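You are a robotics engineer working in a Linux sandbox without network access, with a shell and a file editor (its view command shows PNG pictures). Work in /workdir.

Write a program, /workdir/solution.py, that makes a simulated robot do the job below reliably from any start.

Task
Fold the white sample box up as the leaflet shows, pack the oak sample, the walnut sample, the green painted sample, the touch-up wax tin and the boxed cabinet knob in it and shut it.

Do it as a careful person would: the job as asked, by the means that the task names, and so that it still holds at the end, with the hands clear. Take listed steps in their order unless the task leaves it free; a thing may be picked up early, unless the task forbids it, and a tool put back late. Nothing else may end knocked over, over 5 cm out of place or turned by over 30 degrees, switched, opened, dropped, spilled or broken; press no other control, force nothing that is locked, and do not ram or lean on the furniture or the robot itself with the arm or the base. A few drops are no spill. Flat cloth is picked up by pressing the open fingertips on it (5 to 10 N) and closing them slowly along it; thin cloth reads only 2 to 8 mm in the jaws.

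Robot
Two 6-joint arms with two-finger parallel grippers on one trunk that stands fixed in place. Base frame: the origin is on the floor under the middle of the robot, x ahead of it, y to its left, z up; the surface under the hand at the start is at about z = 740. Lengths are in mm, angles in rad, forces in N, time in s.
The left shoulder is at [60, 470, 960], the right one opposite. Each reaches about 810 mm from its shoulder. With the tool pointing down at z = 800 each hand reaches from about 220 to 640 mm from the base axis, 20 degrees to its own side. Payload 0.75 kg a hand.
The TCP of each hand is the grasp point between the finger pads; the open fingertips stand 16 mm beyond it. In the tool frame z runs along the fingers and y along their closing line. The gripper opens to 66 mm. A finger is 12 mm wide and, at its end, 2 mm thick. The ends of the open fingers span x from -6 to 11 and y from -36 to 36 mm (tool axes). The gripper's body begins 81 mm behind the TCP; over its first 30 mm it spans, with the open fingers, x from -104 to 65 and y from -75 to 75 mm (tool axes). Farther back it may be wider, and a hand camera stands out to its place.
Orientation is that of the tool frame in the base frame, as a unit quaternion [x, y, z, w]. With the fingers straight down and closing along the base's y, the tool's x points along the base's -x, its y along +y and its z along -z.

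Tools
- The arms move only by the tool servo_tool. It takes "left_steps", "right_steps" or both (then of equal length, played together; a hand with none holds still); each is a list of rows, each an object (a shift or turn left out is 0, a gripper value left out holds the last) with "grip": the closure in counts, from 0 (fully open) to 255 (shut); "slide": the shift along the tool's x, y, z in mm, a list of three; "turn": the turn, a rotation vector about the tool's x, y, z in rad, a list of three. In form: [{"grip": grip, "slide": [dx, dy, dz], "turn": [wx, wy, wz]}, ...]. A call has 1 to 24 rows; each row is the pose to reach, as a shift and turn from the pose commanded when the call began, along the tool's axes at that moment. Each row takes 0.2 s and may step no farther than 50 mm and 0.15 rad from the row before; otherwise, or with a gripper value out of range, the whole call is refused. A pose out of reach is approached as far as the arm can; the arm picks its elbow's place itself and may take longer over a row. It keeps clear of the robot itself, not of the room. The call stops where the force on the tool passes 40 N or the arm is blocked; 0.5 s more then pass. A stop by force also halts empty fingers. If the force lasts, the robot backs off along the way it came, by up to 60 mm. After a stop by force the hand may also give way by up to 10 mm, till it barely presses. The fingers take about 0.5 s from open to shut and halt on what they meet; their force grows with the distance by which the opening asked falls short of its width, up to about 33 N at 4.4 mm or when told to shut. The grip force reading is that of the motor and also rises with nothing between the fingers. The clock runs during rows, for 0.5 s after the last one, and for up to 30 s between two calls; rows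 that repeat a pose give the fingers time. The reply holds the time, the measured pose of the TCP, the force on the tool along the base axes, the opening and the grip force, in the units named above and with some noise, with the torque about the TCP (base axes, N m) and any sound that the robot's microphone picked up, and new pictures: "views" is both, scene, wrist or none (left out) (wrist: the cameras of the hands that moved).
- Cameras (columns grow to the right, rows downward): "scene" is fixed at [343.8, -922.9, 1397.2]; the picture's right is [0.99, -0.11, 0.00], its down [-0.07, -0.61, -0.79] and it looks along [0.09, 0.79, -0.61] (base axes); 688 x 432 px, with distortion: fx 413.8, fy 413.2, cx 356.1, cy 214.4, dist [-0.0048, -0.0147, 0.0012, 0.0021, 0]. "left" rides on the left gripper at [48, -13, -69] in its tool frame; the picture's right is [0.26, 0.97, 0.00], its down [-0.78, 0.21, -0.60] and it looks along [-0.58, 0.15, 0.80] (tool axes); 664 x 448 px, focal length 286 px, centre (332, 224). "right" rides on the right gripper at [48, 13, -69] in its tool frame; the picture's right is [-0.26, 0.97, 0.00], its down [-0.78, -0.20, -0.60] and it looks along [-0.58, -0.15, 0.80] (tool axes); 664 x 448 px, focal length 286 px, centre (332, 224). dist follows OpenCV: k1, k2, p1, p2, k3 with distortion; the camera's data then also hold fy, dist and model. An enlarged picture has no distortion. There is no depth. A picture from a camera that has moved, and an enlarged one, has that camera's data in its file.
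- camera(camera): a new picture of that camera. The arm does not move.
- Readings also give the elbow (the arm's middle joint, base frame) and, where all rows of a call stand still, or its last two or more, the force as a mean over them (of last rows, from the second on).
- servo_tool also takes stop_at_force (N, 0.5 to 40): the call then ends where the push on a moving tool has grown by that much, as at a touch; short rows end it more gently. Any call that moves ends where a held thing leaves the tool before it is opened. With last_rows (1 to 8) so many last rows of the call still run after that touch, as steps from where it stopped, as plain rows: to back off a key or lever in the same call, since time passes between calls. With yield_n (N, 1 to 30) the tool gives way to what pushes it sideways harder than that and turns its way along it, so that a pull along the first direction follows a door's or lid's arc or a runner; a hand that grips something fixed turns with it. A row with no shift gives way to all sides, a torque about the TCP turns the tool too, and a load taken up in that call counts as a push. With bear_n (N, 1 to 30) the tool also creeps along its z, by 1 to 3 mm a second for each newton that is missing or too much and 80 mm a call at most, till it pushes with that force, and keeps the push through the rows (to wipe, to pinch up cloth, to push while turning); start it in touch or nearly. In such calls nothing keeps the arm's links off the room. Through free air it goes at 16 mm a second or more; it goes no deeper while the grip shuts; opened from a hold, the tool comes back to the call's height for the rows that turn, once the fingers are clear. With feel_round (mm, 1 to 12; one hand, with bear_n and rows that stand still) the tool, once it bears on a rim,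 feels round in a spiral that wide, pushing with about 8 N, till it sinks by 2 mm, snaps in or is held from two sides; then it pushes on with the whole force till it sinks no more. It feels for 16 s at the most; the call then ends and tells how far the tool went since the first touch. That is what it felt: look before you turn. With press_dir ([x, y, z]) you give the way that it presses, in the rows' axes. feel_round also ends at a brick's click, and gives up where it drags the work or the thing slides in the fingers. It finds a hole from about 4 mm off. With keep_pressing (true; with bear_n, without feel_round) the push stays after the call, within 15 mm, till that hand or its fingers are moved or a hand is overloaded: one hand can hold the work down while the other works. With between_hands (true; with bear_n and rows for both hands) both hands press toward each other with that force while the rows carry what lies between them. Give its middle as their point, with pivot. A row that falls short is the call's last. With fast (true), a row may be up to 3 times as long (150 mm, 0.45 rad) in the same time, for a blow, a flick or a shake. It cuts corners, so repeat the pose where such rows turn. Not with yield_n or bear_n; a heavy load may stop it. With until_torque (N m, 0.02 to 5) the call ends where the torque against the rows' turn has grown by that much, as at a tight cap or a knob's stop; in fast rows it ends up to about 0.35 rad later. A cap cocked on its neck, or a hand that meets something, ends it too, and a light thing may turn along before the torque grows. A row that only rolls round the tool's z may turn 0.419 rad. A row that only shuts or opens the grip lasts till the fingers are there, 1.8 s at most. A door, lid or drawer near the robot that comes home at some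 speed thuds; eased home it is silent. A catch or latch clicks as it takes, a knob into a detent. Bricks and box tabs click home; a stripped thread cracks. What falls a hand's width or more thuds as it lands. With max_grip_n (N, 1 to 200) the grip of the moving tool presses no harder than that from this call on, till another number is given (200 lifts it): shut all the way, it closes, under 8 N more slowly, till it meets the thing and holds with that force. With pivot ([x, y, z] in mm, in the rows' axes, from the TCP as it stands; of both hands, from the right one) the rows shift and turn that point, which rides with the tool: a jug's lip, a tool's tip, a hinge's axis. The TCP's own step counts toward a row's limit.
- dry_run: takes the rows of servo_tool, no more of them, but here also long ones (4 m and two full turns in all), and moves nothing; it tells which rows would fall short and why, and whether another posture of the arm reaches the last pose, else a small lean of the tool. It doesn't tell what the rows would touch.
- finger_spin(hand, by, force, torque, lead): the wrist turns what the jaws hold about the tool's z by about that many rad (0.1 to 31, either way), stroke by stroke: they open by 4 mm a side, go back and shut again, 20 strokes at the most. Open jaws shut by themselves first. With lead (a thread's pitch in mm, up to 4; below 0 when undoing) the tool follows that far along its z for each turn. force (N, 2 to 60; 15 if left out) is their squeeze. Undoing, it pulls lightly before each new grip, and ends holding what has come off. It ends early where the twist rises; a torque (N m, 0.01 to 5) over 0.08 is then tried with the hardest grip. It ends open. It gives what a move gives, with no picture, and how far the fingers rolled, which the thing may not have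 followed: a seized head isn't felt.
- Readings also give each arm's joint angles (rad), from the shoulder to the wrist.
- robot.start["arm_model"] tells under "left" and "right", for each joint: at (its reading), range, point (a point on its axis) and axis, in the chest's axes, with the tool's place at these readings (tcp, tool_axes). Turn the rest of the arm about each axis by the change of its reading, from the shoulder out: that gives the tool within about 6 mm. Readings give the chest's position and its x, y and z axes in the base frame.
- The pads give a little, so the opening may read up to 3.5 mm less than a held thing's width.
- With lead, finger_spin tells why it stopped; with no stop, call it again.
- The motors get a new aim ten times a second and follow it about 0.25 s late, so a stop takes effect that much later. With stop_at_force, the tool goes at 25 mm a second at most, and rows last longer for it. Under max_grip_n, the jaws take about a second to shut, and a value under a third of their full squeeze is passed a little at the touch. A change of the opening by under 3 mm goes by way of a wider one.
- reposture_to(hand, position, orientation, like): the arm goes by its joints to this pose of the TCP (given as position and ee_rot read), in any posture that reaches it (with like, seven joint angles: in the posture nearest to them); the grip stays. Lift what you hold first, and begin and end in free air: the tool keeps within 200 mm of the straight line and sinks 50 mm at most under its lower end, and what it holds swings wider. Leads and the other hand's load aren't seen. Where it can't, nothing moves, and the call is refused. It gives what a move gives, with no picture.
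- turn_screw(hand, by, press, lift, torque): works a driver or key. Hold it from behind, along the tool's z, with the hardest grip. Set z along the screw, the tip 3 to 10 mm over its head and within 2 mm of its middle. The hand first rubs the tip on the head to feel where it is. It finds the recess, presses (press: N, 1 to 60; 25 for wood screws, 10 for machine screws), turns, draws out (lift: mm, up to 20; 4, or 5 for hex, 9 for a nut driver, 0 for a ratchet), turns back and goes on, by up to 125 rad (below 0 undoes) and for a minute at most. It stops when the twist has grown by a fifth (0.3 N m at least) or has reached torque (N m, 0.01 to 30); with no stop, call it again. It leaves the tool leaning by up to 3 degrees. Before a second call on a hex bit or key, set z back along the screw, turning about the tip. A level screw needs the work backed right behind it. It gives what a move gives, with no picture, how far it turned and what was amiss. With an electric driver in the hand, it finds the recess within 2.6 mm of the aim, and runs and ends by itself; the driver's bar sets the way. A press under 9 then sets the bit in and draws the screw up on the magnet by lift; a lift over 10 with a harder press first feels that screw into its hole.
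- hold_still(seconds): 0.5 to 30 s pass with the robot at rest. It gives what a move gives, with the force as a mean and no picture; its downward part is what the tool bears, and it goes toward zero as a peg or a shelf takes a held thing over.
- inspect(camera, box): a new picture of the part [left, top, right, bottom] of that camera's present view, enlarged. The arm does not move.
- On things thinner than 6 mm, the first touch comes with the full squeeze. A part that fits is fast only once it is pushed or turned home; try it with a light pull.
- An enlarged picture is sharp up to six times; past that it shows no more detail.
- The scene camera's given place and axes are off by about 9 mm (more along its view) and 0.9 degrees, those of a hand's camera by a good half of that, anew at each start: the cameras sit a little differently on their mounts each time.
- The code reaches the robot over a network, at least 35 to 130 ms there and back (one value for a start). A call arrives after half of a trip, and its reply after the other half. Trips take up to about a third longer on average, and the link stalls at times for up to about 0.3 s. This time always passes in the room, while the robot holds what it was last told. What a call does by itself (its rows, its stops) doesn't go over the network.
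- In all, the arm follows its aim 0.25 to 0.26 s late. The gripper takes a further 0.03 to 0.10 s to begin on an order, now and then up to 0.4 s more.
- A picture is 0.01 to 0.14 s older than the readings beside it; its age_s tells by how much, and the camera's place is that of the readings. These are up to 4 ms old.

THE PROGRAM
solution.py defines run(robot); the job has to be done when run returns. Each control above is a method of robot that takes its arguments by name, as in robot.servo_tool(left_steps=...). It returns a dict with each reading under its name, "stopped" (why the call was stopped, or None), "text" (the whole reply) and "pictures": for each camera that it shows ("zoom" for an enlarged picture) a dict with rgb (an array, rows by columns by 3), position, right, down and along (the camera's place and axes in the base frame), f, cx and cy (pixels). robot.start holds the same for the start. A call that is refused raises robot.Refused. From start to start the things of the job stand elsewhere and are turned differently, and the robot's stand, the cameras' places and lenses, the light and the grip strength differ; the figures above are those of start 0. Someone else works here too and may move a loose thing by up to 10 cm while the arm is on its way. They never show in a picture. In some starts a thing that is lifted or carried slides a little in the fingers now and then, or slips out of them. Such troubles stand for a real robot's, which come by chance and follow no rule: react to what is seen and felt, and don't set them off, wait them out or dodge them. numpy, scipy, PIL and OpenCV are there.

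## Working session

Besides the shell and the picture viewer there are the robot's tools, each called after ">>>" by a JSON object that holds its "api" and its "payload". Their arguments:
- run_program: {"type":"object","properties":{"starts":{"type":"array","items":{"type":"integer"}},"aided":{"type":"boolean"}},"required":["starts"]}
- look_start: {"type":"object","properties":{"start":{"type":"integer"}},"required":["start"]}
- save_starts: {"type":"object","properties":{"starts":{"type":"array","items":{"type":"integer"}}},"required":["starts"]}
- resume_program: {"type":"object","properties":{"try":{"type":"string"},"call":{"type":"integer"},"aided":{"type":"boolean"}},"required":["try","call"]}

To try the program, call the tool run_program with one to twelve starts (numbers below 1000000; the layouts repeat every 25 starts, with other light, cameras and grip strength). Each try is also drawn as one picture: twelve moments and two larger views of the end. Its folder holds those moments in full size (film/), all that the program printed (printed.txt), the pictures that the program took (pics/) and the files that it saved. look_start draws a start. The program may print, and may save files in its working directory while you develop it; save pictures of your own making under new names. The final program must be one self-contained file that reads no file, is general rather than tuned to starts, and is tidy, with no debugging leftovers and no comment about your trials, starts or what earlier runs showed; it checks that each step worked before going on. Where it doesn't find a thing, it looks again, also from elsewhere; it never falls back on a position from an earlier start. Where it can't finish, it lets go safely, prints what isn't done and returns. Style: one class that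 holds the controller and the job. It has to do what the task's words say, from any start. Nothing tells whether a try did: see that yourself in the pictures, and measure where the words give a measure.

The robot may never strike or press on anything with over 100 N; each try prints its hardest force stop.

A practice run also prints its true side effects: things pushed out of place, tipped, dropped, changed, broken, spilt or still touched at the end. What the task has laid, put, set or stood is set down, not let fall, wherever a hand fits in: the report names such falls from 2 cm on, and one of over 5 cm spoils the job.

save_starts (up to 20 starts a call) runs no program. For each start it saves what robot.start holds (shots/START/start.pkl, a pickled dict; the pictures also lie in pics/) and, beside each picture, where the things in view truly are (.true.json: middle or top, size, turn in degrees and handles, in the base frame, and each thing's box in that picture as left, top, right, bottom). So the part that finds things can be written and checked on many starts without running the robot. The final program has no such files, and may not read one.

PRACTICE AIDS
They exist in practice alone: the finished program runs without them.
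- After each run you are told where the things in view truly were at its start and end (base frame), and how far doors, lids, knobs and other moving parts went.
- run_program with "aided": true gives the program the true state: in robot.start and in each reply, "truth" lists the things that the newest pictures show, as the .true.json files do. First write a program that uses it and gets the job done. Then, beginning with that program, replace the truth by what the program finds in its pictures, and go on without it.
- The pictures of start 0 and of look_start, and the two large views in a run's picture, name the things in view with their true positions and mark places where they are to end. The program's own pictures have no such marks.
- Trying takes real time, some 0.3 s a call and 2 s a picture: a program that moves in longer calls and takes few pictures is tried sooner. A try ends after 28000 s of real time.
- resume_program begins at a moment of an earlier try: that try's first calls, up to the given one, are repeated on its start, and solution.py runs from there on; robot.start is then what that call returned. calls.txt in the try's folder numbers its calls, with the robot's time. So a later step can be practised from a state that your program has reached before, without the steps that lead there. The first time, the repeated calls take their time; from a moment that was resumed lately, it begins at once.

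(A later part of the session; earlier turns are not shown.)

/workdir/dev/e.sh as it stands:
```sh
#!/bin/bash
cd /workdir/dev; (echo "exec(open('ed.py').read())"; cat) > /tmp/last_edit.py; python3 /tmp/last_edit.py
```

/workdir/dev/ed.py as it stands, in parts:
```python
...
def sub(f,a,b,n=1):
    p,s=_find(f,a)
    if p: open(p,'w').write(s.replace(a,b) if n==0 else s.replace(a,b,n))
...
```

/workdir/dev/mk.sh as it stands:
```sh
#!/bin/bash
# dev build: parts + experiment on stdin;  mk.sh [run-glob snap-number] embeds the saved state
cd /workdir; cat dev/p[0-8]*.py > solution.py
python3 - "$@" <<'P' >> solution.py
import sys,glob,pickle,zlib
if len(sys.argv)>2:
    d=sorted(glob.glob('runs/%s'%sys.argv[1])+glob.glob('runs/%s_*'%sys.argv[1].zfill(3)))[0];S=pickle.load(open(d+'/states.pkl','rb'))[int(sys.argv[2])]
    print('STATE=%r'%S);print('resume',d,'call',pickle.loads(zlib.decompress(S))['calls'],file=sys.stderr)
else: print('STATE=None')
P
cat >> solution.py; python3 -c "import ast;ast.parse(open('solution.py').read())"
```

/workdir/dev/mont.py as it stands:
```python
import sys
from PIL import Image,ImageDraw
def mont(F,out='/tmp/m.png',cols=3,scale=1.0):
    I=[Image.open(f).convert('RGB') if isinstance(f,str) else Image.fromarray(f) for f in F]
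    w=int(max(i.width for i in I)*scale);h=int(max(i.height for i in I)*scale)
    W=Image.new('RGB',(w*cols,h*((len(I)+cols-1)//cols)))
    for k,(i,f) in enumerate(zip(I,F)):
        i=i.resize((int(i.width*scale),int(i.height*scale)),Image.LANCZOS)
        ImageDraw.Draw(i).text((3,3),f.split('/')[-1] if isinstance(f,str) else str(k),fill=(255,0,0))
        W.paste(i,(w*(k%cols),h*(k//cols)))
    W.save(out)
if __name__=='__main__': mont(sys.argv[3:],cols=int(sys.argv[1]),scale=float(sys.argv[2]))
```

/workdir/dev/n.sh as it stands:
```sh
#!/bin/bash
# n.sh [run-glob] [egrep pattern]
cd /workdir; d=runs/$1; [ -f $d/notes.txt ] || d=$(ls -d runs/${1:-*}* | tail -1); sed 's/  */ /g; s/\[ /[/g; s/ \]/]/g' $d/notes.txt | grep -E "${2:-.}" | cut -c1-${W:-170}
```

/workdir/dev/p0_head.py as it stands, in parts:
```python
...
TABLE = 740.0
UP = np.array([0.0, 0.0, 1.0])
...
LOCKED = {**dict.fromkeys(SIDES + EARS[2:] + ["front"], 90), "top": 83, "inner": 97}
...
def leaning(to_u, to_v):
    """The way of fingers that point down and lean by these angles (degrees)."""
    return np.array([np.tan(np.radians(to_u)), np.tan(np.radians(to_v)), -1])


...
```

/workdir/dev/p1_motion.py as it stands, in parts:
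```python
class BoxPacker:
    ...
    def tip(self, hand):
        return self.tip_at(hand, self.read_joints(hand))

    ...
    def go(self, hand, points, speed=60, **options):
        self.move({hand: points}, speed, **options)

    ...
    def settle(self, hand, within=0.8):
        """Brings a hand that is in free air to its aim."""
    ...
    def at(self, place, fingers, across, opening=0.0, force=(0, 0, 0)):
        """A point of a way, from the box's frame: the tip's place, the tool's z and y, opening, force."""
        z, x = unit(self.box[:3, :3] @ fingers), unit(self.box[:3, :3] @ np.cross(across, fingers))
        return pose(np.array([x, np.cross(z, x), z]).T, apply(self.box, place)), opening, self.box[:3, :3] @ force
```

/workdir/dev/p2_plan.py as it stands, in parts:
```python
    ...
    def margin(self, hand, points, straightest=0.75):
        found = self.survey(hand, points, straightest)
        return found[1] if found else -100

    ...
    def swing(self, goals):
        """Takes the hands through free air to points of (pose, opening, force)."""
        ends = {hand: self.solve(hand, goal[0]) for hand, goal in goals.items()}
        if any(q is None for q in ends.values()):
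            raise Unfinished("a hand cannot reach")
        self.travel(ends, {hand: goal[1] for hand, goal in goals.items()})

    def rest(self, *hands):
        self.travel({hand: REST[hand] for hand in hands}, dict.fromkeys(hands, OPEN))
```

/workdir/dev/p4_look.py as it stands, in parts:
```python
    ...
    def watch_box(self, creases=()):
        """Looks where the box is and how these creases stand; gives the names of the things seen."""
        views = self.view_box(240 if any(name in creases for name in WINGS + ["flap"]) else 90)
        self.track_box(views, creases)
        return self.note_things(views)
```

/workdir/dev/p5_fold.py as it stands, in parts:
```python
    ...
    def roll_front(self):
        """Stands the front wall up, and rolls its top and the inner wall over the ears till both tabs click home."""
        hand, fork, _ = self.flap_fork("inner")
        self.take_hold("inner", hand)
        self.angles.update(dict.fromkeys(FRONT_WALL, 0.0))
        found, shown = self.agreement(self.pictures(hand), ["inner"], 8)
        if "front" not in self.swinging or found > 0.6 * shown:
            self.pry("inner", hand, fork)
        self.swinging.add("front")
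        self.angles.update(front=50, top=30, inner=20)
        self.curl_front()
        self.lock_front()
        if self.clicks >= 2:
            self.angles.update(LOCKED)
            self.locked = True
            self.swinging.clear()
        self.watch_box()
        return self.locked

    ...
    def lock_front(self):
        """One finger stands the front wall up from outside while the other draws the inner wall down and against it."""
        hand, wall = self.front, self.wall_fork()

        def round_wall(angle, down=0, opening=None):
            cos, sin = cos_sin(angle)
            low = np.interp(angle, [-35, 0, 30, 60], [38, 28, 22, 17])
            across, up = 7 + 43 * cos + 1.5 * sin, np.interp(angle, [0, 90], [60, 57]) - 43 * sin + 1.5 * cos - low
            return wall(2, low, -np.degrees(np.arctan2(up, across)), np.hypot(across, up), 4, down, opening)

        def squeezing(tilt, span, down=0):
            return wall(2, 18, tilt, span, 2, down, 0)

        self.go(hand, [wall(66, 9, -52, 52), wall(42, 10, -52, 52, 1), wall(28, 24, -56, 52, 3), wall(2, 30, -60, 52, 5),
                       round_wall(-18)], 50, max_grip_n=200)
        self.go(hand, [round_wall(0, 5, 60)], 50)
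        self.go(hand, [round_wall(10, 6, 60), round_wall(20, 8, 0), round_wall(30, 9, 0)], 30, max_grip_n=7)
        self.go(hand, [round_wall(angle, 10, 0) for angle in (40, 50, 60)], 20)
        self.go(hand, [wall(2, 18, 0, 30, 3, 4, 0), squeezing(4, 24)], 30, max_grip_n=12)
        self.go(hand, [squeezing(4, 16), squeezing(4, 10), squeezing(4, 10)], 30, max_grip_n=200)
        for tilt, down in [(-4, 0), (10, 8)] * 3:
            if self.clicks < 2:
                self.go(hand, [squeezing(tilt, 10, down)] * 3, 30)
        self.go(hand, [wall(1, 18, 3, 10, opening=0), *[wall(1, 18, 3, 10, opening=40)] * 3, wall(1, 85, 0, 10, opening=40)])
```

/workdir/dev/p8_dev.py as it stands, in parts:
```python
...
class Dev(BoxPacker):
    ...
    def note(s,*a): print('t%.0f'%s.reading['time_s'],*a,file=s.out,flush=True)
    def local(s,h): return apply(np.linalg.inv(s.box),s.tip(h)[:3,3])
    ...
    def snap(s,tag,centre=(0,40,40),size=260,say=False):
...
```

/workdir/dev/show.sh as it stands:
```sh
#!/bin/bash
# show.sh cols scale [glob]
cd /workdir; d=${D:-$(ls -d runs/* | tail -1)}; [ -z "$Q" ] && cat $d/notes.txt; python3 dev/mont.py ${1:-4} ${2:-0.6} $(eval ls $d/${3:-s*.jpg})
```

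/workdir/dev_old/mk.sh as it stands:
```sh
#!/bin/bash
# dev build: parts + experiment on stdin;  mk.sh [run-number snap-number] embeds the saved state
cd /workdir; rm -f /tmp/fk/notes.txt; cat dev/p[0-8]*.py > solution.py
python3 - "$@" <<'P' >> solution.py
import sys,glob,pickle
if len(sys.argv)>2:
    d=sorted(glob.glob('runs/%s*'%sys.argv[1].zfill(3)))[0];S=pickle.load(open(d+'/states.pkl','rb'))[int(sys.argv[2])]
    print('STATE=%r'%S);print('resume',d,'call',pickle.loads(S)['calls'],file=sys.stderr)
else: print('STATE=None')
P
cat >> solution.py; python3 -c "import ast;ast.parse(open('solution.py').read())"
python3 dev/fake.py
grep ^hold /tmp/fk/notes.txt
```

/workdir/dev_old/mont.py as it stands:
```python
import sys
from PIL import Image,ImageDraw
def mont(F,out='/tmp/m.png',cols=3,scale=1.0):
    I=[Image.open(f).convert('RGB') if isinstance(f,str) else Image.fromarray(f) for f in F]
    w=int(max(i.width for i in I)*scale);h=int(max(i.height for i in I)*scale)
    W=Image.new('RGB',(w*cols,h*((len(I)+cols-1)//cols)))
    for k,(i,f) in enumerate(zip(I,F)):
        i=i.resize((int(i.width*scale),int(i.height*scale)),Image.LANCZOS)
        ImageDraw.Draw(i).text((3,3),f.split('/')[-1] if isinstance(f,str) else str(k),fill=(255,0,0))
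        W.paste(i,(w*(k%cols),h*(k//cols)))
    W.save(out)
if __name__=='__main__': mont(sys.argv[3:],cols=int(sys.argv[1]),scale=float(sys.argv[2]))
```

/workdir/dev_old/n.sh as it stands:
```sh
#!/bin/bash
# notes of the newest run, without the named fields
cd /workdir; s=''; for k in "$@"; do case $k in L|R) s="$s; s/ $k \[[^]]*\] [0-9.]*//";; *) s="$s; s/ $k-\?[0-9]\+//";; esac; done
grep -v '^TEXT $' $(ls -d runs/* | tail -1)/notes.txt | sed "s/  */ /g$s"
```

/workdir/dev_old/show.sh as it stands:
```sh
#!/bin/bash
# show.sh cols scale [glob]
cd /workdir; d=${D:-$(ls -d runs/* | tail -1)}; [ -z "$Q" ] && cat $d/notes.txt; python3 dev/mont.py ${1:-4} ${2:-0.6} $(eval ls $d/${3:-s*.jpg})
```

```bash
cd /workdir/dev; for s in 17 19; do echo == $s; W=200 ./n.sh 082_start$s | awk '/folding the front wall/{f=1} f' | head -24; done; for s in 13 14 16 18; do echo == $s; W=200 ./n.sh 082_start$s | awk '/folding the front wall/{f=1} /near wing/{f=0} f' | head -14; done
```

```text
== 17
t385 > folding the front wall #14
t390 v33 confi box 412 -38 -2.1 err 0.8 -7.9 -0.6 ag 34/34
t409 force [20.1 33.2] go pry
t413 v34 pry box 412 -38 -2.1 err -0.8 -7.6 -0.6 ag 33/34
t428 #15 curl_front box 412 -38 -2.1 err -1.2 -7.8 -0.8 LS87/92 RFE86/90 FW50/82 WT30/61 IW20/67
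t468 v35 watch box 416 -37 -1.4 err 0.1 -8.2 -0.7 FW50/90 WT30/75 IW20/104 ag 123/164
t468 !! not done
t468 > folding the front wall #16
t473 v36 LOST box 416 -37 -1.4 err 0.1 -8.2 -0.7 RFE85/90 FW50/90 WT30/75 IW20/104 ag 0/8
t477 v37 watch box 416 -36 -1.5 err 0.1 -7.8 -0.7 LFE85/90 FW50/90 WT30/75 IW20/104 ag 125/166
t498 #17 curl_front box 416 -36 -1.5 err -0.4 -7.0 -0.6 LFE85/90 RFE85/90 FW50/90 WT30/75 IW20/104
t538 v38 watch box 422 -35 -0.7 err 0.0 -8.0 -0.7 LFE83/90 FW50/90 WT30/76 IW20/103 ag 122/163
t538 !! not done
t538 > folding the front wall #18
t543 v39 LOST box 422 -35 -0.7 err 0.0 -8.0 -0.7 LFE83/90 RFE85/90 FW50/90 WT30/76 IW20/103 ag 0/8
t546 v40 watch box 422 -35 -0.6 err 0.0 -8.4 -0.6 LFE84/90 FW50/90 WT30/76 IW20/103 ag 126/169
t566 #19 curl_front box 422 -35 -0.6 err -0.2 -7.1 -0.6 LFE84/90 RFE84/90 FW50/90 WT30/76 IW20/103
t581 force [27.9 34.7] go lock_front
t586 force [25.1 36.1] go lock_front
t590 force [25.6 36.2] go lock_front
t594 force [25.2 36.1] go lock_front
t595 STOP a move ended early: stopped in row 2 (left hand): the force on the tool passed its limit at 40 N (the readings are from after the stop); the commanded pose is now the measured one [(array([1
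t595 !! folding the front wall a move ended early: stopped in row 2 (left hand): the force on the tool passed its limit at 40 N (the readings are from after the stop); the commanded pose is now the me
t595 #20 trouble box 422 -35 -0.6 err -27.0 -27.0 -7.6 LFE84/90 RFE84/90 FW50/90 WT30/74 IW20/105
== 19
t435 > folding the front wall #14
t441 v38 confi box 409 -40 -2.1 err -5.8 -4.1 -0.6 ag 32/32
t462 v39 pry box 409 -40 -2.2 err -5.7 -4.1 -0.5 ag 34/35
t477 #15 curl_front box 409 -40 -2.2 err -6.4 -4.2 -0.6 FW50/84 WT30/65 IW20/66
t517 v40 watch box 413 -39 -1.4 err -6.3 -4.0 -0.6 FW50/90 WT30/77 IW20/102 ag 113/153
t517 !! not done
t517 > folding the front wall #16
t522 v41 LOST box 413 -39 -1.4 err -6.3 -4.0 -0.6 FW50/90 WT30/77 IW20/102 ag 0/6
t525 v42 watch box 413 -39 -1.4 err -6.3 -4.1 -0.6 LFE84/90 FW50/90 WT30/77 IW20/102 ag 115/152
t545 #17 curl_front box 413 -39 -1.4 err -6.8 -3.3 -0.5 LFE84/90 RFE85/90 FW50/90 WT30/77 IW20/102
t585 v43 watch box 418 -39 -0.3 err -6.4 -4.3 -0.4 LFE82/90 FW50/90 WT30/77 IW20/102 ag 113/154
t585 !! not done
t585 > folding the front wall #18
t590 v44 LOST box 418 -39 -0.3 err -6.1 -4.4 -0.5 LFE82/90 RFE86/90 FW50/90 WT30/77 IW20/102 ag 0/6
t593 v45 watch box 418 -39 -0.4 err -6.5 -4.1 -0.5 LFE82/90 FW50/90 WT30/77 IW20/102 ag 114/154
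t613 #19 curl_front box 418 -39 -0.4 err -6.5 -3.8 -0.4 LFE82/90 FW50/90 WT30/77 IW20/102
t654 v46 watch box 422 -37 0.6 err -6.4 -4.2 -0.6 LFE82/90 FW50/90 WT30/77 IW20/102 ag 114/156
t654 !! not done
t654 > folding the front wall #20
t658 v47 LOST box 422 -37 0.6 err -6.4 -4.2 -0.6 LFE82/90 RFE85/90 FW50/90 WT30/77 IW20/102 ag 0/6
t662 v48 watch box 422 -37 0.6 err -6.4 -4.3 -0.6 LFE82/90 FW50/90 WT30/77 IW20/102 ag 113/154
t682 #21 curl_front box 422 -37 0.6 err -6.4 -3.9 -0.7 LFE82/90 RFE85/90 FW50/90 WT30/77 IW20/102
t721 v49 watch box 427 -36 1.6 err -6.0 -4.3 -0.5 LFE81/90 FW50/90 WT30/78 IW20/101 ag 113/154
t721 !! not done
== 13
t376 > folding the front wall #14
t381 v36 confi box 412 -38 -1.1 err 1.0 -1.1 0.1 ag 34/35
t400 force [21.7 36.3] go pry
t404 v37 pry box 412 -39 -1.1 err -0.1 -0.9 0.2 ag 34/34
t418 #15 curl_front box 412 -39 -1.1 err -0.4 -0.4 0.2 FW50/88 WT30/96 IW20/32
t437 heard : click, click
t444 v38 watch box 414 -39 -0.7 err 0.9 -1.8 0.2 ag 128/139
== 14
t364 > folding the front wall #14
t369 v31 confi box 411 -37 -1.7 err -0.9 -0.4 0.0 LS80/89 LBE92/98 ag 33/33
t392 force [20.2 32.2] go pry
t396 v32 pry box 411 -37 -1.7 err -0.9 -0.4 -0.1 LS80/89 LBE92/98 ag 34/35
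t410 #15 curl_front box 411 -37 -1.7 err -0.9 -0.5 -0.1 LS80/90 RFE85/90 LBE92/98 FW50/88 WT30/97 IW20/32
t429 heard : click, click
t437 v33 watch box 412 -37 -1.2 err -1.5 -0.4 -0.0 LBE92/98 ag 115/127
== 16
t431 > folding the front wall #14
t437 v39 confi box 410 -42 -2.5 err 2.9 -6.0 -0.2 ag 33/33
t455 force [22.1 32.6] go pry
t459 v40 pry box 410 -42 -2.6 err 2.0 -5.3 -0.3 ag 34/34
t473 #15 curl_front box 410 -42 -2.6 err 1.8 -5.3 -0.4 RFE84/89 FW50/85 WT30/75 IW20/57
t493 heard : click, click
t500 v41 watch box 413 -41 -1.8 err 1.8 -6.2 -0.5 ag 117/122
t500 v41 watch oak 578 -372 err [6. -11.3 4.2]
== 18
t330 > folding the front wall #14
t336 v27 confi box 415 -36 -1.7 err 1.0 1.8 0.2 ag 33/33
t355 force [20.3 34.] go pry
t359 v28 pry box 415 -36 -1.7 err 0.2 1.8 0.3 ag 33/33
t374 #15 curl_front box 415 -36 -1.7 err -0.5 2.2 0.1 RFE83/89 FW50/88 WT30/86 IW20/46
t398 heard : click, click
t406 v29 watch box 418 -36 -1.2 err 0.4 1.4 0.2 ag 115/125
```

```bash
cd /workdir/dev; ./mk.sh 082_start17 16 <<'E'
def run(robot):
    s=Dev(robot);Dev.always=['front','top','inner'];s.angles.update(LOCKED);h=s.front
    def on(u,z,f=0): return s.at((u,-86,z),leaning(0,0),(-1,0,0),0,-f*UP)
    s.note([s.margin(h,[s.at((0,-86,60),leaning(l,0),(k,0,0))]) for k in (1,-1) for l in (0,10)])
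    s.swing({h:on(0,100)});s.go(h,[on(0,68)]);s.settle(h)
    for f in (0,6,12,17,22):
        s.go(h,[on(0,59,f)]*2,40);s.snap('press',(0,-80,40),90,say=True);s.note(f,s.local(h),s.reading[h+'_ft_force'])
    s.go(h,[on(0,59),on(0,90)]);s.snap('off',(0,-80,40),90,say=True)
E
```

```text
resume runs/082_start17 call 225
```

>>> {"api": "resume_program", "payload": {"try": "082_start17", "call": 225, "aided": true}}

```text
start 17: the program ran to its end; ended at 482 s after 18 calls; force stops 0; side effects: none; picture: runs/083_start17/film.png
truly, at the start (base frame, mm): white sample box middle [408.0, -51.0, 741.0], turned -19.0 degrees; oak sample middle [525.0, -420.0, 749.0], turned -124.0 degrees; white sample box inside top [409.0, -49.0, 743.0], turned -19.0 degrees; walnut sample middle [501.0, -296.0, 749.0], turned 166.0 degrees; green painted sample middle [601.0, -270.0, 749.0], turned -52.0 degrees; touch-up wax tin middle [472.0, 409.0, 750.0], turned -44.0 degrees; boxed cabinet knob middle [633.0, 386.0, 752.0], turned 159.0 degrees; white sample box left back ear middle [314.0, 105.0, 741.0], turned to 0.0 degrees (shut 90.0, open 0.0); white sample box left side middle [277.0, -7.0, 741.0], turned to 0.0 degrees (shut 90.0, open 0.0); white sample box back wall middle [446.0, 62.0, 741.0], turned to -0.0 degrees (shut 90.0, open 0.0); white sample box left lid wing middle [362.0, 214.0, 741.0], turned to 0.0 degrees (shut 90.0, open 0.0); white sample box front wall middle [370.0, -164.0, 741.0], turned to -0.0 degrees (shut 90.0, open 0.0); white sample box wall top middle [361.0, -193.0, 741.0], turned to -0.0 degrees (shut 90.0, open 0.0); white sample box inner wall middle [351.0, -222.0, 741.0], turned to -0.0 degrees (shut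 90.0, open 0.0); white sample box lid middle [483.0, 170.0, 741.0], turned to 0.0 degrees (shut 90.0, open 0.0); white sample box left front ear middle [239.0, -118.0, 741.0], turned to -0.0 degrees (shut 90.0, open 0.0)
truly, at the end (base frame, mm): white sample box middle [415.0, -29.0, 742.0], turned -1.0 degrees; oak sample middle [525.0, -420.0, 749.0], turned -124.0 degrees; white sample box inside top [415.0, -28.0, 743.0], turned -1.0 degrees; walnut sample middle [422.0, -397.0, 749.0], turned -179.0 degrees; green painted sample middle [601.0, -270.0, 749.0], turned -52.0 degrees; touch-up wax tin middle [472.0, 409.0, 750.0], turned -44.0 degrees; boxed cabinet knob middle [633.0, 386.0, 752.0], turned 159.0 degrees; white sample box wall top middle [414.0, -118.0, 797.0], turned to 80.5 degrees (shut 90.0, open 0.0); white sample box inner wall middle [414.0, -114.0, 771.0], turned to 98.7 degrees (shut 90.0, open 0.0); white sample box front wall middle [414.0, -121.0, 769.0], turned to 89.6 degrees (shut 90.0, open 0.0); white sample box right front ear middle [497.0, -119.0, 770.0], turned to 89.6 degrees (shut 90.0, open 0.0); white sample box left side middle [305.0, -28.0, 769.0], turned to 91.4 degrees (shut 90.0, open 0.0); white sample box right side middle [528.0, -31.0, 769.0], turned to 88.7 degrees (shut 90.0, open 0.0); white sample box left back ear middle [335.0, 57.0, 768.0], turned to 95.3 degrees (shut 90.0, open 0.0); white sample box right back ear middle [499.0, 58.0, 770.0], turned to 90.4 degrees (shut 90.0, open 0.0); white sample box back wall middle [417.0, 90.0, 742.0], turned to -0.2 degrees (shut 90.0, open 0.0)
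truly, parts that move: white sample box left back ear turns from 90 (shut) to 0 (open) degrees: 0 at the start, -71.9 to 167 on the way, 95.3 at the end; white sample box left side turns from 90 (shut) to 0 (open) degrees: 0 at the start, 0 to 159.1 on the way, 91.4 at the end; white sample box back wall turns from 90 (shut) to 0 (open) degrees: -0 at the start, -0.2 to 1.5 on the way, -0.2 at the end; white sample box left lid wing turns from 90 (shut) to 0 (open) degrees: 0 at the start, 0 to 0.2 on the way, 0.2 at the end; white sample box front wall turns from 90 (shut) to 0 (open) degrees: -0 at the start, -0.2 to 90.5 on the way, 89.6 at the end; white sample box wall top turns from 90 (shut) to 0 (open) degrees: -0 at the start, -0 to 88 on the way, 80.5 at the end; white sample box inner wall turns from 90 (shut) to 0 (open) degrees: -0 at the start, -0 to 113.4 on the way, 98.7 at the end; white sample box lid turns from 90 (shut) to 0 (open) degrees: 0 at the start, -0.3 to 0 on the way, -0.1 at the end
```

```bash
cd /workdir/dev; ./n.sh 083; Q=1 ./show.sh 3 0.5
```

```text
t468 [np.float64(55.59890173373494), np.float64(43.86960163919387), np.float64(54.50512700193195), np.float64(61.39948628437308)]
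t476 #17 press box 416 -37 -1.4 err 0.1 -8.2 -0.7 FW90/90 WT83/75 IW97/104
t476 0 [-1. -85.8 60.7] [0.3, 0.8, 3.1]
t477 #18 press box 416 -37 -1.4 err 0.1 -8.2 -0.7 FW90/90 WT83/76 IW97/104
t477 6 [-1.2 -86.1 59.6] [0.7, 1.2, 7.3]
t478 heard : click, click
t478 #19 press box 416 -37 -1.4 err 0.1 -8.2 -0.7 FW90/90 WT83/80 IW97/99
t478 12 [-1.1 -85.9 59.] [5.4, 3.4, 13.6]
t479 #20 press box 416 -37 -1.4 err 0.1 -8.2 -0.7 FW90/90 WT83/80 IW97/99
t479 17 [-1. -86. 58.9] [0.0, -0.4, 17.9]
t480 #21 press box 416 -37 -1.4 err 0.4 -7.7 -0.8 FW90/90 WT83/80 IW97/99
t480 22 [-1. -86.2 58.8] [-0.9, -1.0, 21.5]
t482 #22 off box 416 -37 -1.4 err 0.6 -7.5 -0.6 FW90/90 WT83/80 IW97/99
```

View /tmp/m.png

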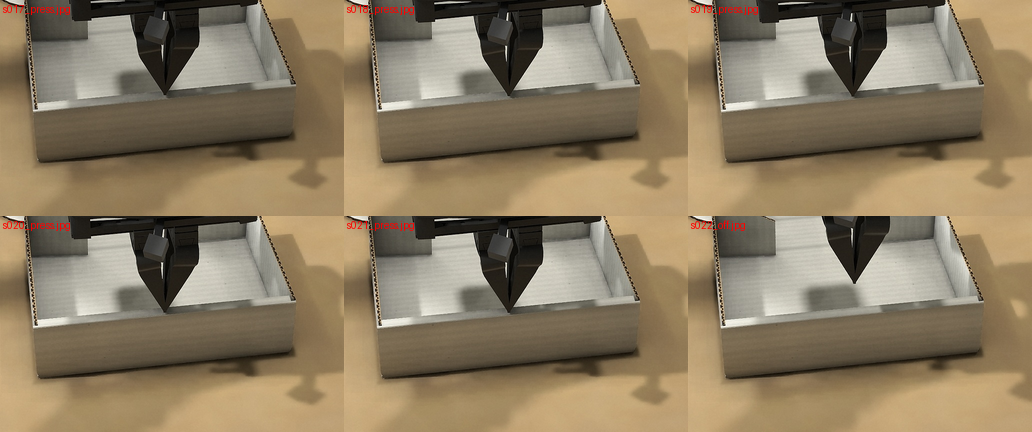

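```bash
cd /workdir/dev; ./e.sh <<'E'
sub('5','''        if self.clicks >= 2:
            self.angles.update(LOCKED)''','''        if self.clicks >= 2 or self.seat_tabs():
            self.angles.update(LOCKED)''')
sub('5','[(-4, 0), (10, 8)] * 3','[(-4, 0), (10, 8), (-4, 0)]')
open('p5_fold.py','a').write('''
    def seat_tabs(self):
        """Presses the rolled wall's top down so that the tabs go home; tells whether the wall stands firm under it."""
        def above(z, force=0):
            return self.at((0, -86, z), -UP, (-1, 0, 0), 0, -force * UP)

        self.watch_box()
        self.rest(self.back)
        self.swing({self.front: above(110)})
        self.go(self.front, [above(68)])
        self.settle(self.front)
        self.go(self.front, [above(59, force) for force in (0, 4, 8, 12, 16, 20, 20)], 40)
        firm = self.tip(self.front)[2, 3] > TABLE + 52
        self.go(self.front, [above(59), above(100)])
        return firm
''')
E
cat ed.py; grep -n "seat_tabs\|(-4, 0)" p5_fold.py; ./mk.sh <<'E'
def run(robot): s=Dev(robot);s.limit=5;s.run()
E
```

```text
import glob
def _find(f,a):
    for p in glob.glob('/workdir/dev/p%s*.py'%f)+sorted(glob.glob('/workdir/dev/p[0-6]*.py')):
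        s=open(p).read()
        if a in s: return p,s
    print('NOT FOUND',f,a[:80]);return None,None
def sub(f,a,b,n=1):
    p,s=_find(f,a)
    if p: open(p,'w').write(s.replace(a,b) if n==0 else s.replace(a,b,n))
def cut(f,a,b,new=''):
    p,s=_find(f,a)
    if p:
        i=s.index(a);j=s.find(b,i+1) if b else len(s)
        if j<0: print('END NOT FOUND',f,b[:80])
        else: open(p,'w').write(s[:i]+new+s[j:])
305:        if self.clicks >= 2 or self.seat_tabs():
345:        for tilt, down in [(-4, 0), (10, 8), (-4, 0)]:
351:    def seat_tabs(self):
```

>>> {"api": "run_program", "payload": {"starts": [20,21,22,23,24,44], "aided": true}}

```text
start 20: the program ran to its end; ended at 85 s after 56 calls; force stops 0; side effects: none; picture: runs/084_start20/film.png
truly, at the start (base frame, mm): white sample box middle [390.0, 54.0, 741.0], turned 36.0 degrees; oak sample middle [335.0, -238.0, 749.0], turned -93.0 degrees; white sample box inside top [389.0, 55.0, 743.0], turned 36.0 degrees; walnut sample middle [516.0, -293.0, 749.0], turned -53.0 degrees; green painted sample middle [656.0, -285.0, 749.0], turned 135.0 degrees; touch-up wax tin middle [418.0, 521.0, 750.0], turned 81.0 degrees; boxed cabinet knob middle [513.0, 312.0, 752.0], turned 8.0 degrees; white sample box back wall middle [320.0, 150.0, 741.0], turned to -0.0 degrees (shut 90.0, open 0.0); white sample box right back ear middle [434.0, 230.0, 741.0], turned to 0.0 degrees (shut 90.0, open 0.0); white sample box right side middle [503.0, 135.0, 741.0], turned to 0.0 degrees (shut 90.0, open 0.0); white sample box lid middle [253.0, 243.0, 741.0], turned to -0.0 degrees (shut 90.0, open 0.0); white sample box right lid wing middle [356.0, 321.0, 741.0], turned to 0.0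 degrees (shut 90.0, open 0.0); white sample box left back ear middle [208.0, 68.0, 741.0], turned to 0.0 degrees (shut 90.0, open 0.0); white sample box left side middle [277.0, -28.0, 741.0], turned to 0.0 degrees (shut 90.0, open 0.0); white sample box left front ear middle [346.0, -123.0, 741.0], turned to -0.0 degrees (shut 90.0, open 0.0); white sample box left lid wing middle [147.0, 170.0, 741.0], turned to 0.0 degrees (shut 90.0, open 0.0)
truly, at the end (base frame, mm): white sample box middle [390.0, 54.0, 741.0], turned 36.0 degrees; oak sample middle [335.0, -238.0, 749.0], turned -93.0 degrees; white sample box inside top [389.0, 55.0, 743.0], turned 36.0 degrees; walnut sample middle [516.0, -293.0, 749.0], turned -53.0 degrees; green painted sample middle [656.0, -285.0, 749.0], turned 135.0 degrees; touch-up wax tin middle [418.0, 521.0, 750.0], turned 81.0 degrees; boxed cabinet knob middle [513.0, 312.0, 752.0], turned 8.0 degrees; white sample box right lid wing middle [356.0, 321.0, 741.0], turned to 0.0 degrees (shut 90.0, open 0.0); white sample box lid middle [253.0, 243.0, 741.0], turned to -0.0 degrees (shut 90.0, open 0.0); white sample box lid flap middle [189.0, 332.0, 741.0], turned to 0.0 degrees (shut 90.0, open 0.0); white sample box right back ear middle [434.0, 230.0, 741.0], turned to 0.0 degrees (shut 90.0, open 0.0); white sample box back wall middle [320.0, 150.0, 741.0], turned to -0.0 degrees (shut 90.0, open 0.0); white sample box left front ear middle [346.0, -123.0, 741.0], turned to -0.0 degrees (shut 90.0, open 0.0); white sample box left lid wing middle [147.0, 170.0, 741.0], turned to 0.0 degrees (shut 90.0, open 0.0); white sample box right side middle [503.0, 135.0, 741.0], turned to 0.0 degrees (shut 90.0, open 0.0);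 white sample box left back ear middle [208.0, 68.0, 741.0], turned to 0.0 degrees (shut 90.0, open 0.0)
truly, parts that move: white sample box back wall turns from 90 (shut) to 0 (open) degrees: -0 at the start, -0 to -0 on the way, -0 at the end; white sample box right back ear turns from 90 (shut) to 0 (open) degrees: 0 at the start, 0 to 0 on the way, 0 at the end; white sample box right side turns from 90 (shut) to 0 (open) degrees: 0 at the start, 0 to 0 on the way, 0 at the end; white sample box lid turns from 90 (shut) to 0 (open) degrees: -0 at the start, -0 to -0 on the way, -0 at the end; white sample box right lid wing turns from 90 (shut) to 0 (open) degrees: 0 at the start, 0 to 0 on the way, 0 at the end; white sample box left back ear turns from 90 (shut) to 0 (open) degrees: 0 at the start, 0 to 0 on the way, 0 at the end; white sample box left side turns from 90 (shut) to 0 (open) degrees: 0 at the start, 0 to 0 on the way, 0 at the end; white sample box left front ear turns from 90 (shut) to 0 (open) degrees: -0 at the start, -0 to -0 on the way, -0 at the end
Stopped, as finding the blank did not work: a move ended early: out of reach. Not done: finding the blank, folding the near side, folding the far side, folding the near back ear, folding the far back ear, folding the far front ear, folding the near front ear, folding the front wall, folding the near wing, folding the far wing, folding the lid's flap, packing the things, shutting the lid.

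start 21: the program ran to its end; ended at 874 s after 425 calls; force stops 0; side effects: none; picture: runs/084_start21/film.png
truly, at the start (base frame, mm): white sample box middle [458.0, -92.0, 741.0], turned 28.0 degrees; oak sample middle [606.0, -457.0, 749.0], turned -77.0 degrees; white sample box inside top [457.0, -90.0, 743.0], turned 28.0 degrees; walnut sample middle [660.0, -325.0, 749.0], turned -151.0 degrees; green painted sample middle [468.0, -381.0, 749.0], turned -173.0 degrees; touch-up wax tin middle [483.0, 303.0, 750.0], turned -64.0 degrees; boxed cabinet knob middle [637.0, 374.0, 752.0], turned -137.0 degrees; white sample box left front ear middle [390.0, -261.0, 741.0], turned to -0.0 degrees (shut 90.0, open 0.0); white sample box front wall middle [514.0, -197.0, 741.0], turned to -0.0 degrees (shut 90.0, open 0.0); white sample box wall top middle [528.0, -225.0, 741.0], turned to -0.0 degrees (shut 90.0, open 0.0); white sample box lid middle [349.0, 114.0, 741.0], turned to -0.0 degrees (shut 90.0, open 0.0); white sample box inner wall middle [543.0, -251.0, 741.0], turned to -0.0 degrees (shut 90.0, open 0.0); white sample box left side middle [335.0, -157.0, 741.0], turned to 0.0 degrees (shut 90.0, open 0.0); white sample box back wall middle [402.0, 14.0, 741.0], turned to -0.0 degrees (shut 90.0, open 0.0); white sample box left lid wing middle [234.0, 57.0, 741.0], turned to 0.0 degrees (shut 90.0, open 0.0); white sample box lid flap middle [298.0, 211.0, 741.0], turned to 0.0 degrees (shut 90.0, open 0.0)
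truly, at the end (base frame, mm): white sample box middle [386.0, -42.0, 741.0], turned 0.0 degrees; white sample box wall top middle [385.0, -131.0, 797.0], turned to 82.2 degrees (shut 90.0, open 0.0); white sample box front wall middle [385.0, -134.0, 769.0], turned to 89.5 degrees (shut 90.0, open 0.0); white sample box inner wall middle [385.0, -127.0, 770.0], turned to 97.0 degrees (shut 90.0, open 0.0); white sample box lid flap middle [385.0, -122.0, 768.0], turned to 86.0 degrees (shut 90.0, open 0.0); white sample box lid middle [386.0, -35.0, 794.0], turned to 93.9 degrees (shut 90.0, open 0.0); white sample box left back ear middle [304.0, 47.0, 769.0], turned to 89.5 degrees (shut 90.0, open 0.0); white sample box back wall middle [386.0, 51.0, 769.0], turned to 87.8 degrees (shut 90.0, open 0.0); white sample box left side middle [274.0, -41.0, 769.0], turned to 89.8 degrees (shut 90.0, open 0.0); white sample box left lid wing middle [281.0, -37.0, 772.0], turned to 97.0 degrees (shut 90.0, open 0.0); white sample box right lid wing middle [489.0, -39.0, 773.0], turned to 100.3 degrees (shut 90.0, open 0.0); white sample box right side middle [497.0, -43.0, 769.0], turned to 89.5 degrees (shut 90.0, open 0.0)
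truly, parts that move: white sample box left front ear turns from 90 (shut) to 0 (open) degrees: -0 at the start, -68.6 to 166 on the way, 89.6 at the end; white sample box front wall turns from 90 (shut) to 0 (open) degrees: -0 at the start, -0.2 to 90.5 on the way, 89.5 at the end; white sample box wall top turns from 90 (shut) to 0 (open) degrees: -0 at the start, -0.3 to 97.8 on the way, 82.2 at the end; white sample box lid turns from 90 (shut) to 0 (open) degrees: -0 at the start, -1.2 to 93.9 on the way, 93.9 at the end; white sample box inner wall turns from 90 (shut) to 0 (open) degrees: -0 at the start, -0 to 109.9 on the way, 97 at the end; white sample box left side turns from 90 (shut) to 0 (open) degrees: 0 at the start, 0 to 158 on the way, 89.8 at the end; white sample box back wall turns from 90 (shut) to 0 (open) degrees: -0 at the start, -0.2 to 87.8 on the way, 87.8 at the end; white sample box left lid wing turns from 90 (shut) to 0 (open) degrees: 0 at the start, 0 to 166.6 on the way, 97 at the end
The box is folded up, packed and shut.

start 22: the program ran to its end; ended at 512 s after 269 calls; force stops 0; side effects: none; picture: runs/084_start22/film.png
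truly, at the start (base frame, mm): white sample box middle [438.0, -150.0, 741.0], turned 13.0 degrees; oak sample middle [546.0, -420.0, 749.0], turned 97.0 degrees; white sample box inside top [437.0, -148.0, 743.0], turned 13.0 degrees; walnut sample middle [386.0, -491.0, 749.0], turned -17.0 degrees; green painted sample middle [739.0, -219.0, 749.0], turned -169.0 degrees; touch-up wax tin middle [359.0, 355.0, 750.0], turned -143.0 degrees; boxed cabinet knob middle [563.0, 314.0, 752.0], turned 11.0 degrees; white sample box lid middle [387.0, 78.0, 741.0], turned to 0.0 degrees (shut 90.0, open 0.0); white sample box left lid wing middle [261.0, 53.0, 741.0], turned to 0.0 degrees (shut 90.0, open 0.0); white sample box lid flap middle [363.0, 185.0, 741.0], turned to 0.0 degrees (shut 90.0, open 0.0); white sample box back wall middle [412.0, -33.0, 741.0], turned to -0.0 degrees (shut 90.0, open 0.0); white sample box left front ear middle [327.0, -295.0, 741.0], turned to -0.0 degrees (shut 90.0, open 0.0); white sample box left back ear middle [276.0, -65.0, 741.0], turned to 0.0 degrees (shut 90.0, open 0.0); white sample box right lid wing middle [512.0, 109.0, 741.0], turned to 0.0 degrees (shut 90.0, open 0.0); white sample box left side middle [302.0, -180.0, 741.0], turned to 0.0 degrees (shut 90.0, open 0.0); white sample box front wall middle [463.0, -266.0, 741.0], turned to -0.0 degrees (shut 90.0, open 0.0)
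truly, at the end (base frame, mm): white sample box middle [420.0, -124.0, 742.0], turned 1.0 degrees; oak sample middle [546.0, -420.0, 749.0], turned 97.0 degrees; white sample box inside top [420.0, -123.0, 743.0], turned 1.0 degrees; walnut sample middle [386.0, -491.0, 749.0], turned -17.0 degrees; green painted sample middle [739.0, -219.0, 749.0], turned -169.0 degrees; touch-up wax tin middle [365.0, 425.0, 750.0], turned -143.0 degrees; boxed cabinet knob middle [542.0, 422.0, 752.0], turned 45.0 degrees; white sample box inner wall middle [421.0, -267.0, 791.0], turned to 50.0 degrees (shut 90.0, open 0.0); white sample box left front ear middle [339.0, -214.0, 768.0], turned to 88.8 degrees (shut 90.0, open 0.0); white sample box wall top middle [421.0, -270.0, 762.0], turned to 32.9 degrees (shut 90.0, open 0.0); white sample box front wall middle [421.0, -242.0, 750.0], turned to 18.8 degrees (shut 90.0, open 0.0); white sample box lid flap middle [416.0, 218.0, 742.0], turned to 0.4 degrees (shut 90.0, open 0.0); white sample box right front ear middle [505.0, -214.0, 771.0], turned to 86.2 degrees (shut 90.0, open 0.0); white sample box left side middle [309.0, -126.0, 769.0], turned to 91.4 degrees (shut 90.0, open 0.0); white sample box left lid wing middle [289.0, 111.0, 742.0], turned to 0.2 degrees (shut 90.0, open 0.0); white sample box lid middle [417.0, 109.0, 741.0], turned to 0.0 degrees (shut 90.0, open 0.0)
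truly, parts that move: white sample box lid turns from 90 (shut) to 0 (open) degrees: 0 at the start, -0.3 to 0 on the way, 0 at the end; white sample box left lid wing turns from 90 (shut) to 0 (open) degrees: 0 at the start, 0 to 0.3 on the way, 0.2 at the end; white sample box lid flap turns from 90 (shut) to 0 (open) degrees: 0 at the start, 0 to 0.4 on the way, 0.4 at the end; white sample box back wall turns from 90 (shut) to 0 (open) degrees: -0 at the start, -0 to 1.5 on the way, -0 at the end; white sample box left front ear turns from 90 (shut) to 0 (open) degrees: -0 at the start, -71.5 to 166.5 on the way, 88.8 at the end; white sample box left back ear turns from 90 (shut) to 0 (open) degrees: 0 at the start, -71.4 to 169.5 on the way, 96.4 at the end; white sample box right lid wing turns from 90 (shut) to 0 (open) degrees: 0 at the start, 0 to 0.2 on the way, 0.2 at the end; white sample box left side turns from 90 (shut) to 0 (open) degrees: 0 at the start, 0 to 158.9 on the way, 91.4 at the end
Stopped, as folding the near wing did not work: the box is not in sight. Not done: folding the near wing, folding the far wing, folding the lid's flap, packing the things, shutting the lid.

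start 23: the program ran to its end; ended at 958 s after 456 calls; force stops 0; side effects: none; picture: runs/084_start23/film.png
truly, at the start (base frame, mm): white sample box middle [402.0, -67.0, 741.0], turned -15.0 degrees; oak sample middle [451.0, -355.0, 749.0], turned -28.0 degrees; white sample box inside top [402.0, -65.0, 743.0], turned -15.0 degrees; walnut sample middle [632.0, -285.0, 749.0], turned 12.0 degrees; green painted sample middle [722.0, -419.0, 749.0], turned 42.0 degrees; touch-up wax tin middle [500.0, 347.0, 750.0], turned -82.0 degrees; boxed cabinet knob middle [564.0, 459.0, 752.0], turned 111.0 degrees; white sample box wall top middle [363.0, -212.0, 741.0], turned to -0.0 degrees (shut 90.0, open 0.0); white sample box front wall middle [371.0, -182.0, 741.0], turned to -0.0 degrees (shut 90.0, open 0.0); white sample box inner wall middle [355.0, -241.0, 741.0], turned to -0.0 degrees (shut 90.0, open 0.0); white sample box left front ear middle [237.0, -145.0, 741.0], turned to -0.0 degrees (shut 90.0, open 0.0); white sample box right front ear middle [506.0, -216.0, 741.0], turned to -0.0 degrees (shut 90.0, open 0.0); white sample box left back ear middle [298.0, 82.0, 741.0], turned to 0.0 degrees (shut 90.0, open 0.0); white sample box left side middle [267.0, -31.0, 741.0], turned to 0.0 degrees (shut 90.0, open 0.0); white sample box right side middle [536.0, -103.0, 741.0], turned to 0.0 degrees (shut 90.0, open 0.0); white sample box left lid wing middle [338.0, 195.0, 741.0], turned to 0.0 degrees (shut 90.0, open 0.0)
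truly, at the end (base frame, mm): white sample box middle [399.0, -39.0, 741.0], turned -1.0 degrees; white sample box wall top middle [398.0, -127.0, 797.0], turned to 82.1 degrees (shut 90.0, open 0.0); white sample box front wall middle [398.0, -130.0, 769.0], turned to 89.5 degrees (shut 90.0, open 0.0); white sample box inner wall middle [398.0, -123.0, 770.0], turned to 97.1 degrees (shut 90.0, open 0.0); white sample box lid flap middle [398.0, -119.0, 768.0], turned to 86.0 degrees (shut 90.0, open 0.0); white sample box left back ear middle [318.0, 51.0, 769.0], turned to 89.5 degrees (shut 90.0, open 0.0); white sample box lid middle [399.0, -32.0, 794.0], turned to 93.8 degrees (shut 90.0, open 0.0); white sample box back wall middle [400.0, 54.0, 769.0], turned to 87.9 degrees (shut 90.0, open 0.0); white sample box left side middle [288.0, -38.0, 769.0], turned to 89.9 degrees (shut 90.0, open 0.0); white sample box left lid wing middle [294.0, -33.0, 772.0], turned to 94.9 degrees (shut 90.0, open 0.0); white sample box right lid wing middle [502.0, -35.0, 772.0], turned to 100.2 degrees (shut 90.0, open 0.0)
truly, parts that move: white sample box wall top turns from 90 (shut) to 0 (open) degrees: -0 at the start, -0 to 98.3 on the way, 82.1 at the end; white sample box front wall turns from 90 (shut) to 0 (open) degrees: -0 at the start, -0.2 to 90.5 on the way, 89.5 at the end; white sample box inner wall turns from 90 (shut) to 0 (open) degrees: -0 at the start, -0 to 109.6 on the way, 97.1 at the end; white sample box left front ear turns from 90 (shut) to 0 (open) degrees: -0 at the start, -72.1 to 167.3 on the way, 89.6 at the end; white sample box right front ear turns from 90 (shut) to 0 (open) degrees: -0 at the start, -34.9 to 159.2 on the way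, 89.6 at the end; white sample box left back ear turns from 90 (shut) to 0 (open) degrees: 0 at the start, -72.1 to 166.1 on the way, 89.5 at the end; white sample box left side turns from 90 (shut) to 0 (open) degrees: 0 at the start, 0 to 159.1 on the way, 89.9 at the end; white sample box right side turns from 90 (shut) to 0 (open) degrees: 0 at the start, 0 to 148.8 on the way, 88.8 at the end
The box is folded up, packed and shut.

start 24: the program ran to its end; ended at 895 s after 445 calls; force stops 0; side effects: none; picture: runs/084_start24/film.png
truly, at the start (base frame, mm): white sample box middle [453.0, -90.0, 741.0], turned 27.0 degrees; oak sample middle [392.0, -369.0, 749.0], turned -129.0 degrees; white sample box inside top [452.0, -88.0, 743.0], turned 27.0 degrees; walnut sample middle [645.0, -480.0, 749.0], turned -14.0 degrees; green painted sample middle [575.0, -354.0, 749.0], turned -151.0 degrees; touch-up wax tin middle [599.0, 440.0, 750.0], turned 144.0 degrees; boxed cabinet knob middle [458.0, 335.0, 752.0], turned 14.0 degrees; white sample box lid middle [347.0, 118.0, 741.0], turned to -0.0 degrees (shut 90.0, open 0.0); white sample box left front ear middle [383.0, -258.0, 741.0], turned to -0.0 degrees (shut 90.0, open 0.0); white sample box left side middle [329.0, -153.0, 741.0], turned to 0.0 degrees (shut 90.0, open 0.0); white sample box back wall middle [399.0, 17.0, 741.0], turned to -0.0 degrees (shut 90.0, open 0.0); white sample box left lid wing middle [231.0, 63.0, 741.0], turned to 0.0 degrees (shut 90.0, open 0.0); white sample box lid flap middle [298.0, 216.0, 741.0], turned to 0.0 degrees (shut 90.0, open 0.0); white sample box right lid wing middle [461.0, 180.0, 741.0], turned to 0.0 degrees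 (shut 90.0, open 0.0); white sample box left back ear middle [276.0, -48.0, 741.0], turned to 0.0 degrees (shut 90.0, open 0.0); white sample box front wall middle [507.0, -196.0, 741.0], turned to -0.0 degrees (shut 90.0, open 0.0)
truly, at the end (base frame, mm): white sample box middle [386.0, -45.0, 741.0], turned -1.0 degrees; white sample box wall top middle [385.0, -133.0, 797.0], turned to 82.7 degrees (shut 90.0, open 0.0); white sample box front wall middle [385.0, -136.0, 769.0], turned to 89.5 degrees (shut 90.0, open 0.0); white sample box inner wall middle [385.0, -129.0, 770.0], turned to 96.5 degrees (shut 90.0, open 0.0); white sample box lid flap middle [385.0, -125.0, 768.0], turned to 85.9 degrees (shut 90.0, open 0.0); white sample box lid middle [386.0, -37.0, 794.0], turned to 93.9 degrees (shut 90.0, open 0.0); white sample box left back ear middle [304.0, 45.0, 769.0], turned to 89.7 degrees (shut 90.0, open 0.0); white sample box left side middle [274.0, -43.0, 769.0], turned to 89.5 degrees (shut 90.0, open 0.0); white sample box left lid wing middle [280.0, -39.0, 772.0], turned to 93.8 degrees (shut 90.0, open 0.0); white sample box back wall middle [387.0, 48.0, 769.0], turned to 87.8 degrees (shut 90.0, open 0.0); white sample box right lid wing middle [489.0, -41.0, 772.0], turned to 99.6 degrees (shut 90.0, open 0.0); white sample box right side middle [497.0, -46.0, 769.0], turned to 90.6 degrees (shut 90.0, open 0.0)
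truly, parts that move: white sample box lid turns from 90 (shut) to 0 (open) degrees: -0 at the start, -0.9 to 93.9 on the way, 93.9 at the end; white sample box left front ear turns from 90 (shut) to 0 (open) degrees: -0 at the start, -36.1 to 164.2 on the way, 89.6 at the end; white sample box left side turns from 90 (shut) to 0 (open) degrees: 0 at the start, 0 to 149 on the way, 89.5 at the end; white sample box back wall turns from 90 (shut) to 0 (open) degrees: -0 at the start, -0.2 to 87.8 on the way, 87.8 at the end; white sample box left lid wing turns from 90 (shut) to 0 (open) degrees: 0 at the start, 0 to 161.8 on the way, 93.8 at the end; white sample box lid flap turns from 90 (shut) to 0 (open) degrees: 0 at the start, 0 to 106.5 on the way, 85.9 at the end; white sample box right lid wing turns from 90 (shut) to 0 (open) degrees: 0 at the start, 0 to 172 on the way, 99.6 at the end; white sample box left back ear turns from 90 (shut) to 0 (open) degrees: 0 at the start, -36.1 to 166 on the way, 89.7 at the end
The box is folded up, packed and shut.

start 44: the program ran to its end; ended at 1009 s after 510 calls; force stops 0; side effects: none; picture: runs/084_start44/film.png
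truly, at the start (base frame, mm): white sample box middle [372.0, -93.0, 741.0], turned 24.0 degrees; oak sample middle [414.0, -434.0, 749.0], turned 149.0 degrees; white sample box inside top [372.0, -91.0, 743.0], turned 24.0 degrees; walnut sample middle [519.0, -367.0, 749.0], turned -76.0 degrees; green painted sample middle [582.0, -471.0, 749.0], turned 131.0 degrees; touch-up wax tin middle [545.0, 367.0, 750.0], turned 177.0 degrees; boxed cabinet knob middle [398.0, 333.0, 752.0], turned 128.0 degrees; white sample box back wall middle [324.0, 16.0, 741.0], turned to -0.0 degrees (shut 90.0, open 0.0); white sample box lid middle [278.0, 121.0, 741.0], turned to -0.0 degrees (shut 90.0, open 0.0); white sample box right back ear middle [452.0, 71.0, 741.0], turned to 0.0 degrees (shut 90.0, open 0.0); white sample box right lid wing middle [395.0, 176.0, 741.0], turned to 0.0 degrees (shut 90.0, open 0.0); white sample box right side middle [500.0, -37.0, 741.0], turned to 0.0 degrees (shut 90.0, open 0.0); white sample box left back ear middle [198.0, -41.0, 741.0], turned to 0.0 degrees (shut 90.0, open 0.0); white sample box lid flap middle [234.0, 221.0, 741.0], turned to 0.0 degrees (shut 90.0, open 0.0); white sample box left side middle [245.0, -149.0, 741.0], turned to 0.0 degrees (shut 90.0, open 0.0); white sample box front wall middle [420.0, -202.0, 741.0], turned to -0.0 degrees (shut 90.0, open 0.0)
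truly, at the end (base frame, mm): white sample box middle [393.0, -34.0, 741.0], turned 0.0 degrees; white sample box wall top middle [393.0, -123.0, 797.0], turned to 81.8 degrees (shut 90.0, open 0.0); white sample box front wall middle [393.0, -126.0, 769.0], turned to 89.5 degrees (shut 90.0, open 0.0); white sample box inner wall middle [393.0, -119.0, 770.0], turned to 97.4 degrees (shut 90.0, open 0.0); white sample box lid flap middle [393.0, -114.0, 768.0], turned to 86.0 degrees (shut 90.0, open 0.0); white sample box left back ear middle [312.0, 55.0, 769.0], turned to 89.7 degrees (shut 90.0, open 0.0); white sample box back wall middle [394.0, 59.0, 769.0], turned to 87.8 degrees (shut 90.0, open 0.0); white sample box lid middle [393.0, -27.0, 794.0], turned to 93.9 degrees (shut 90.0, open 0.0); white sample box left side middle [282.0, -33.0, 769.0], turned to 89.5 degrees (shut 90.0, open 0.0); white sample box left lid wing middle [287.0, -29.0, 772.0], turned to 93.0 degrees (shut 90.0, open 0.0)
truly, parts that move: white sample box back wall turns from 90 (shut) to 0 (open) degrees: -0 at the start, -0.2 to 87.8 on the way, 87.8 at the end; white sample box lid turns from 90 (shut) to 0 (open) degrees: -0 at the start, -1.1 to 93.9 on the way, 93.9 at the end; white sample box right back ear turns from 90 (shut) to 0 (open) degrees: 0 at the start, -77.2 to 166.1 on the way, 89.5 at the end; white sample box right lid wing turns from 90 (shut) to 0 (open) degrees: 0 at the start, 0 to 172 on the way, 100.5 at the end; white sample box right side turns from 90 (shut) to 0 (open) degrees: 0 at the start, 0 to 160.7 on the way, 90 at the end; white sample box left back ear turns from 90 (shut) to 0 (open) degrees: 0 at the start, -59.4 to 164.2 on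 the way, 89.7 at the end; white sample box lid flap turns from 90 (shut) to 0 (open) degrees: 0 at the start, 0 to 110.5 on the way, 86 at the end; white sample box left side turns from 90 (shut) to 0 (open) degrees: 0 at the start, 0 to 155.2 on the way, 89.5 at the end
The box is folded up, packed and shut.
```

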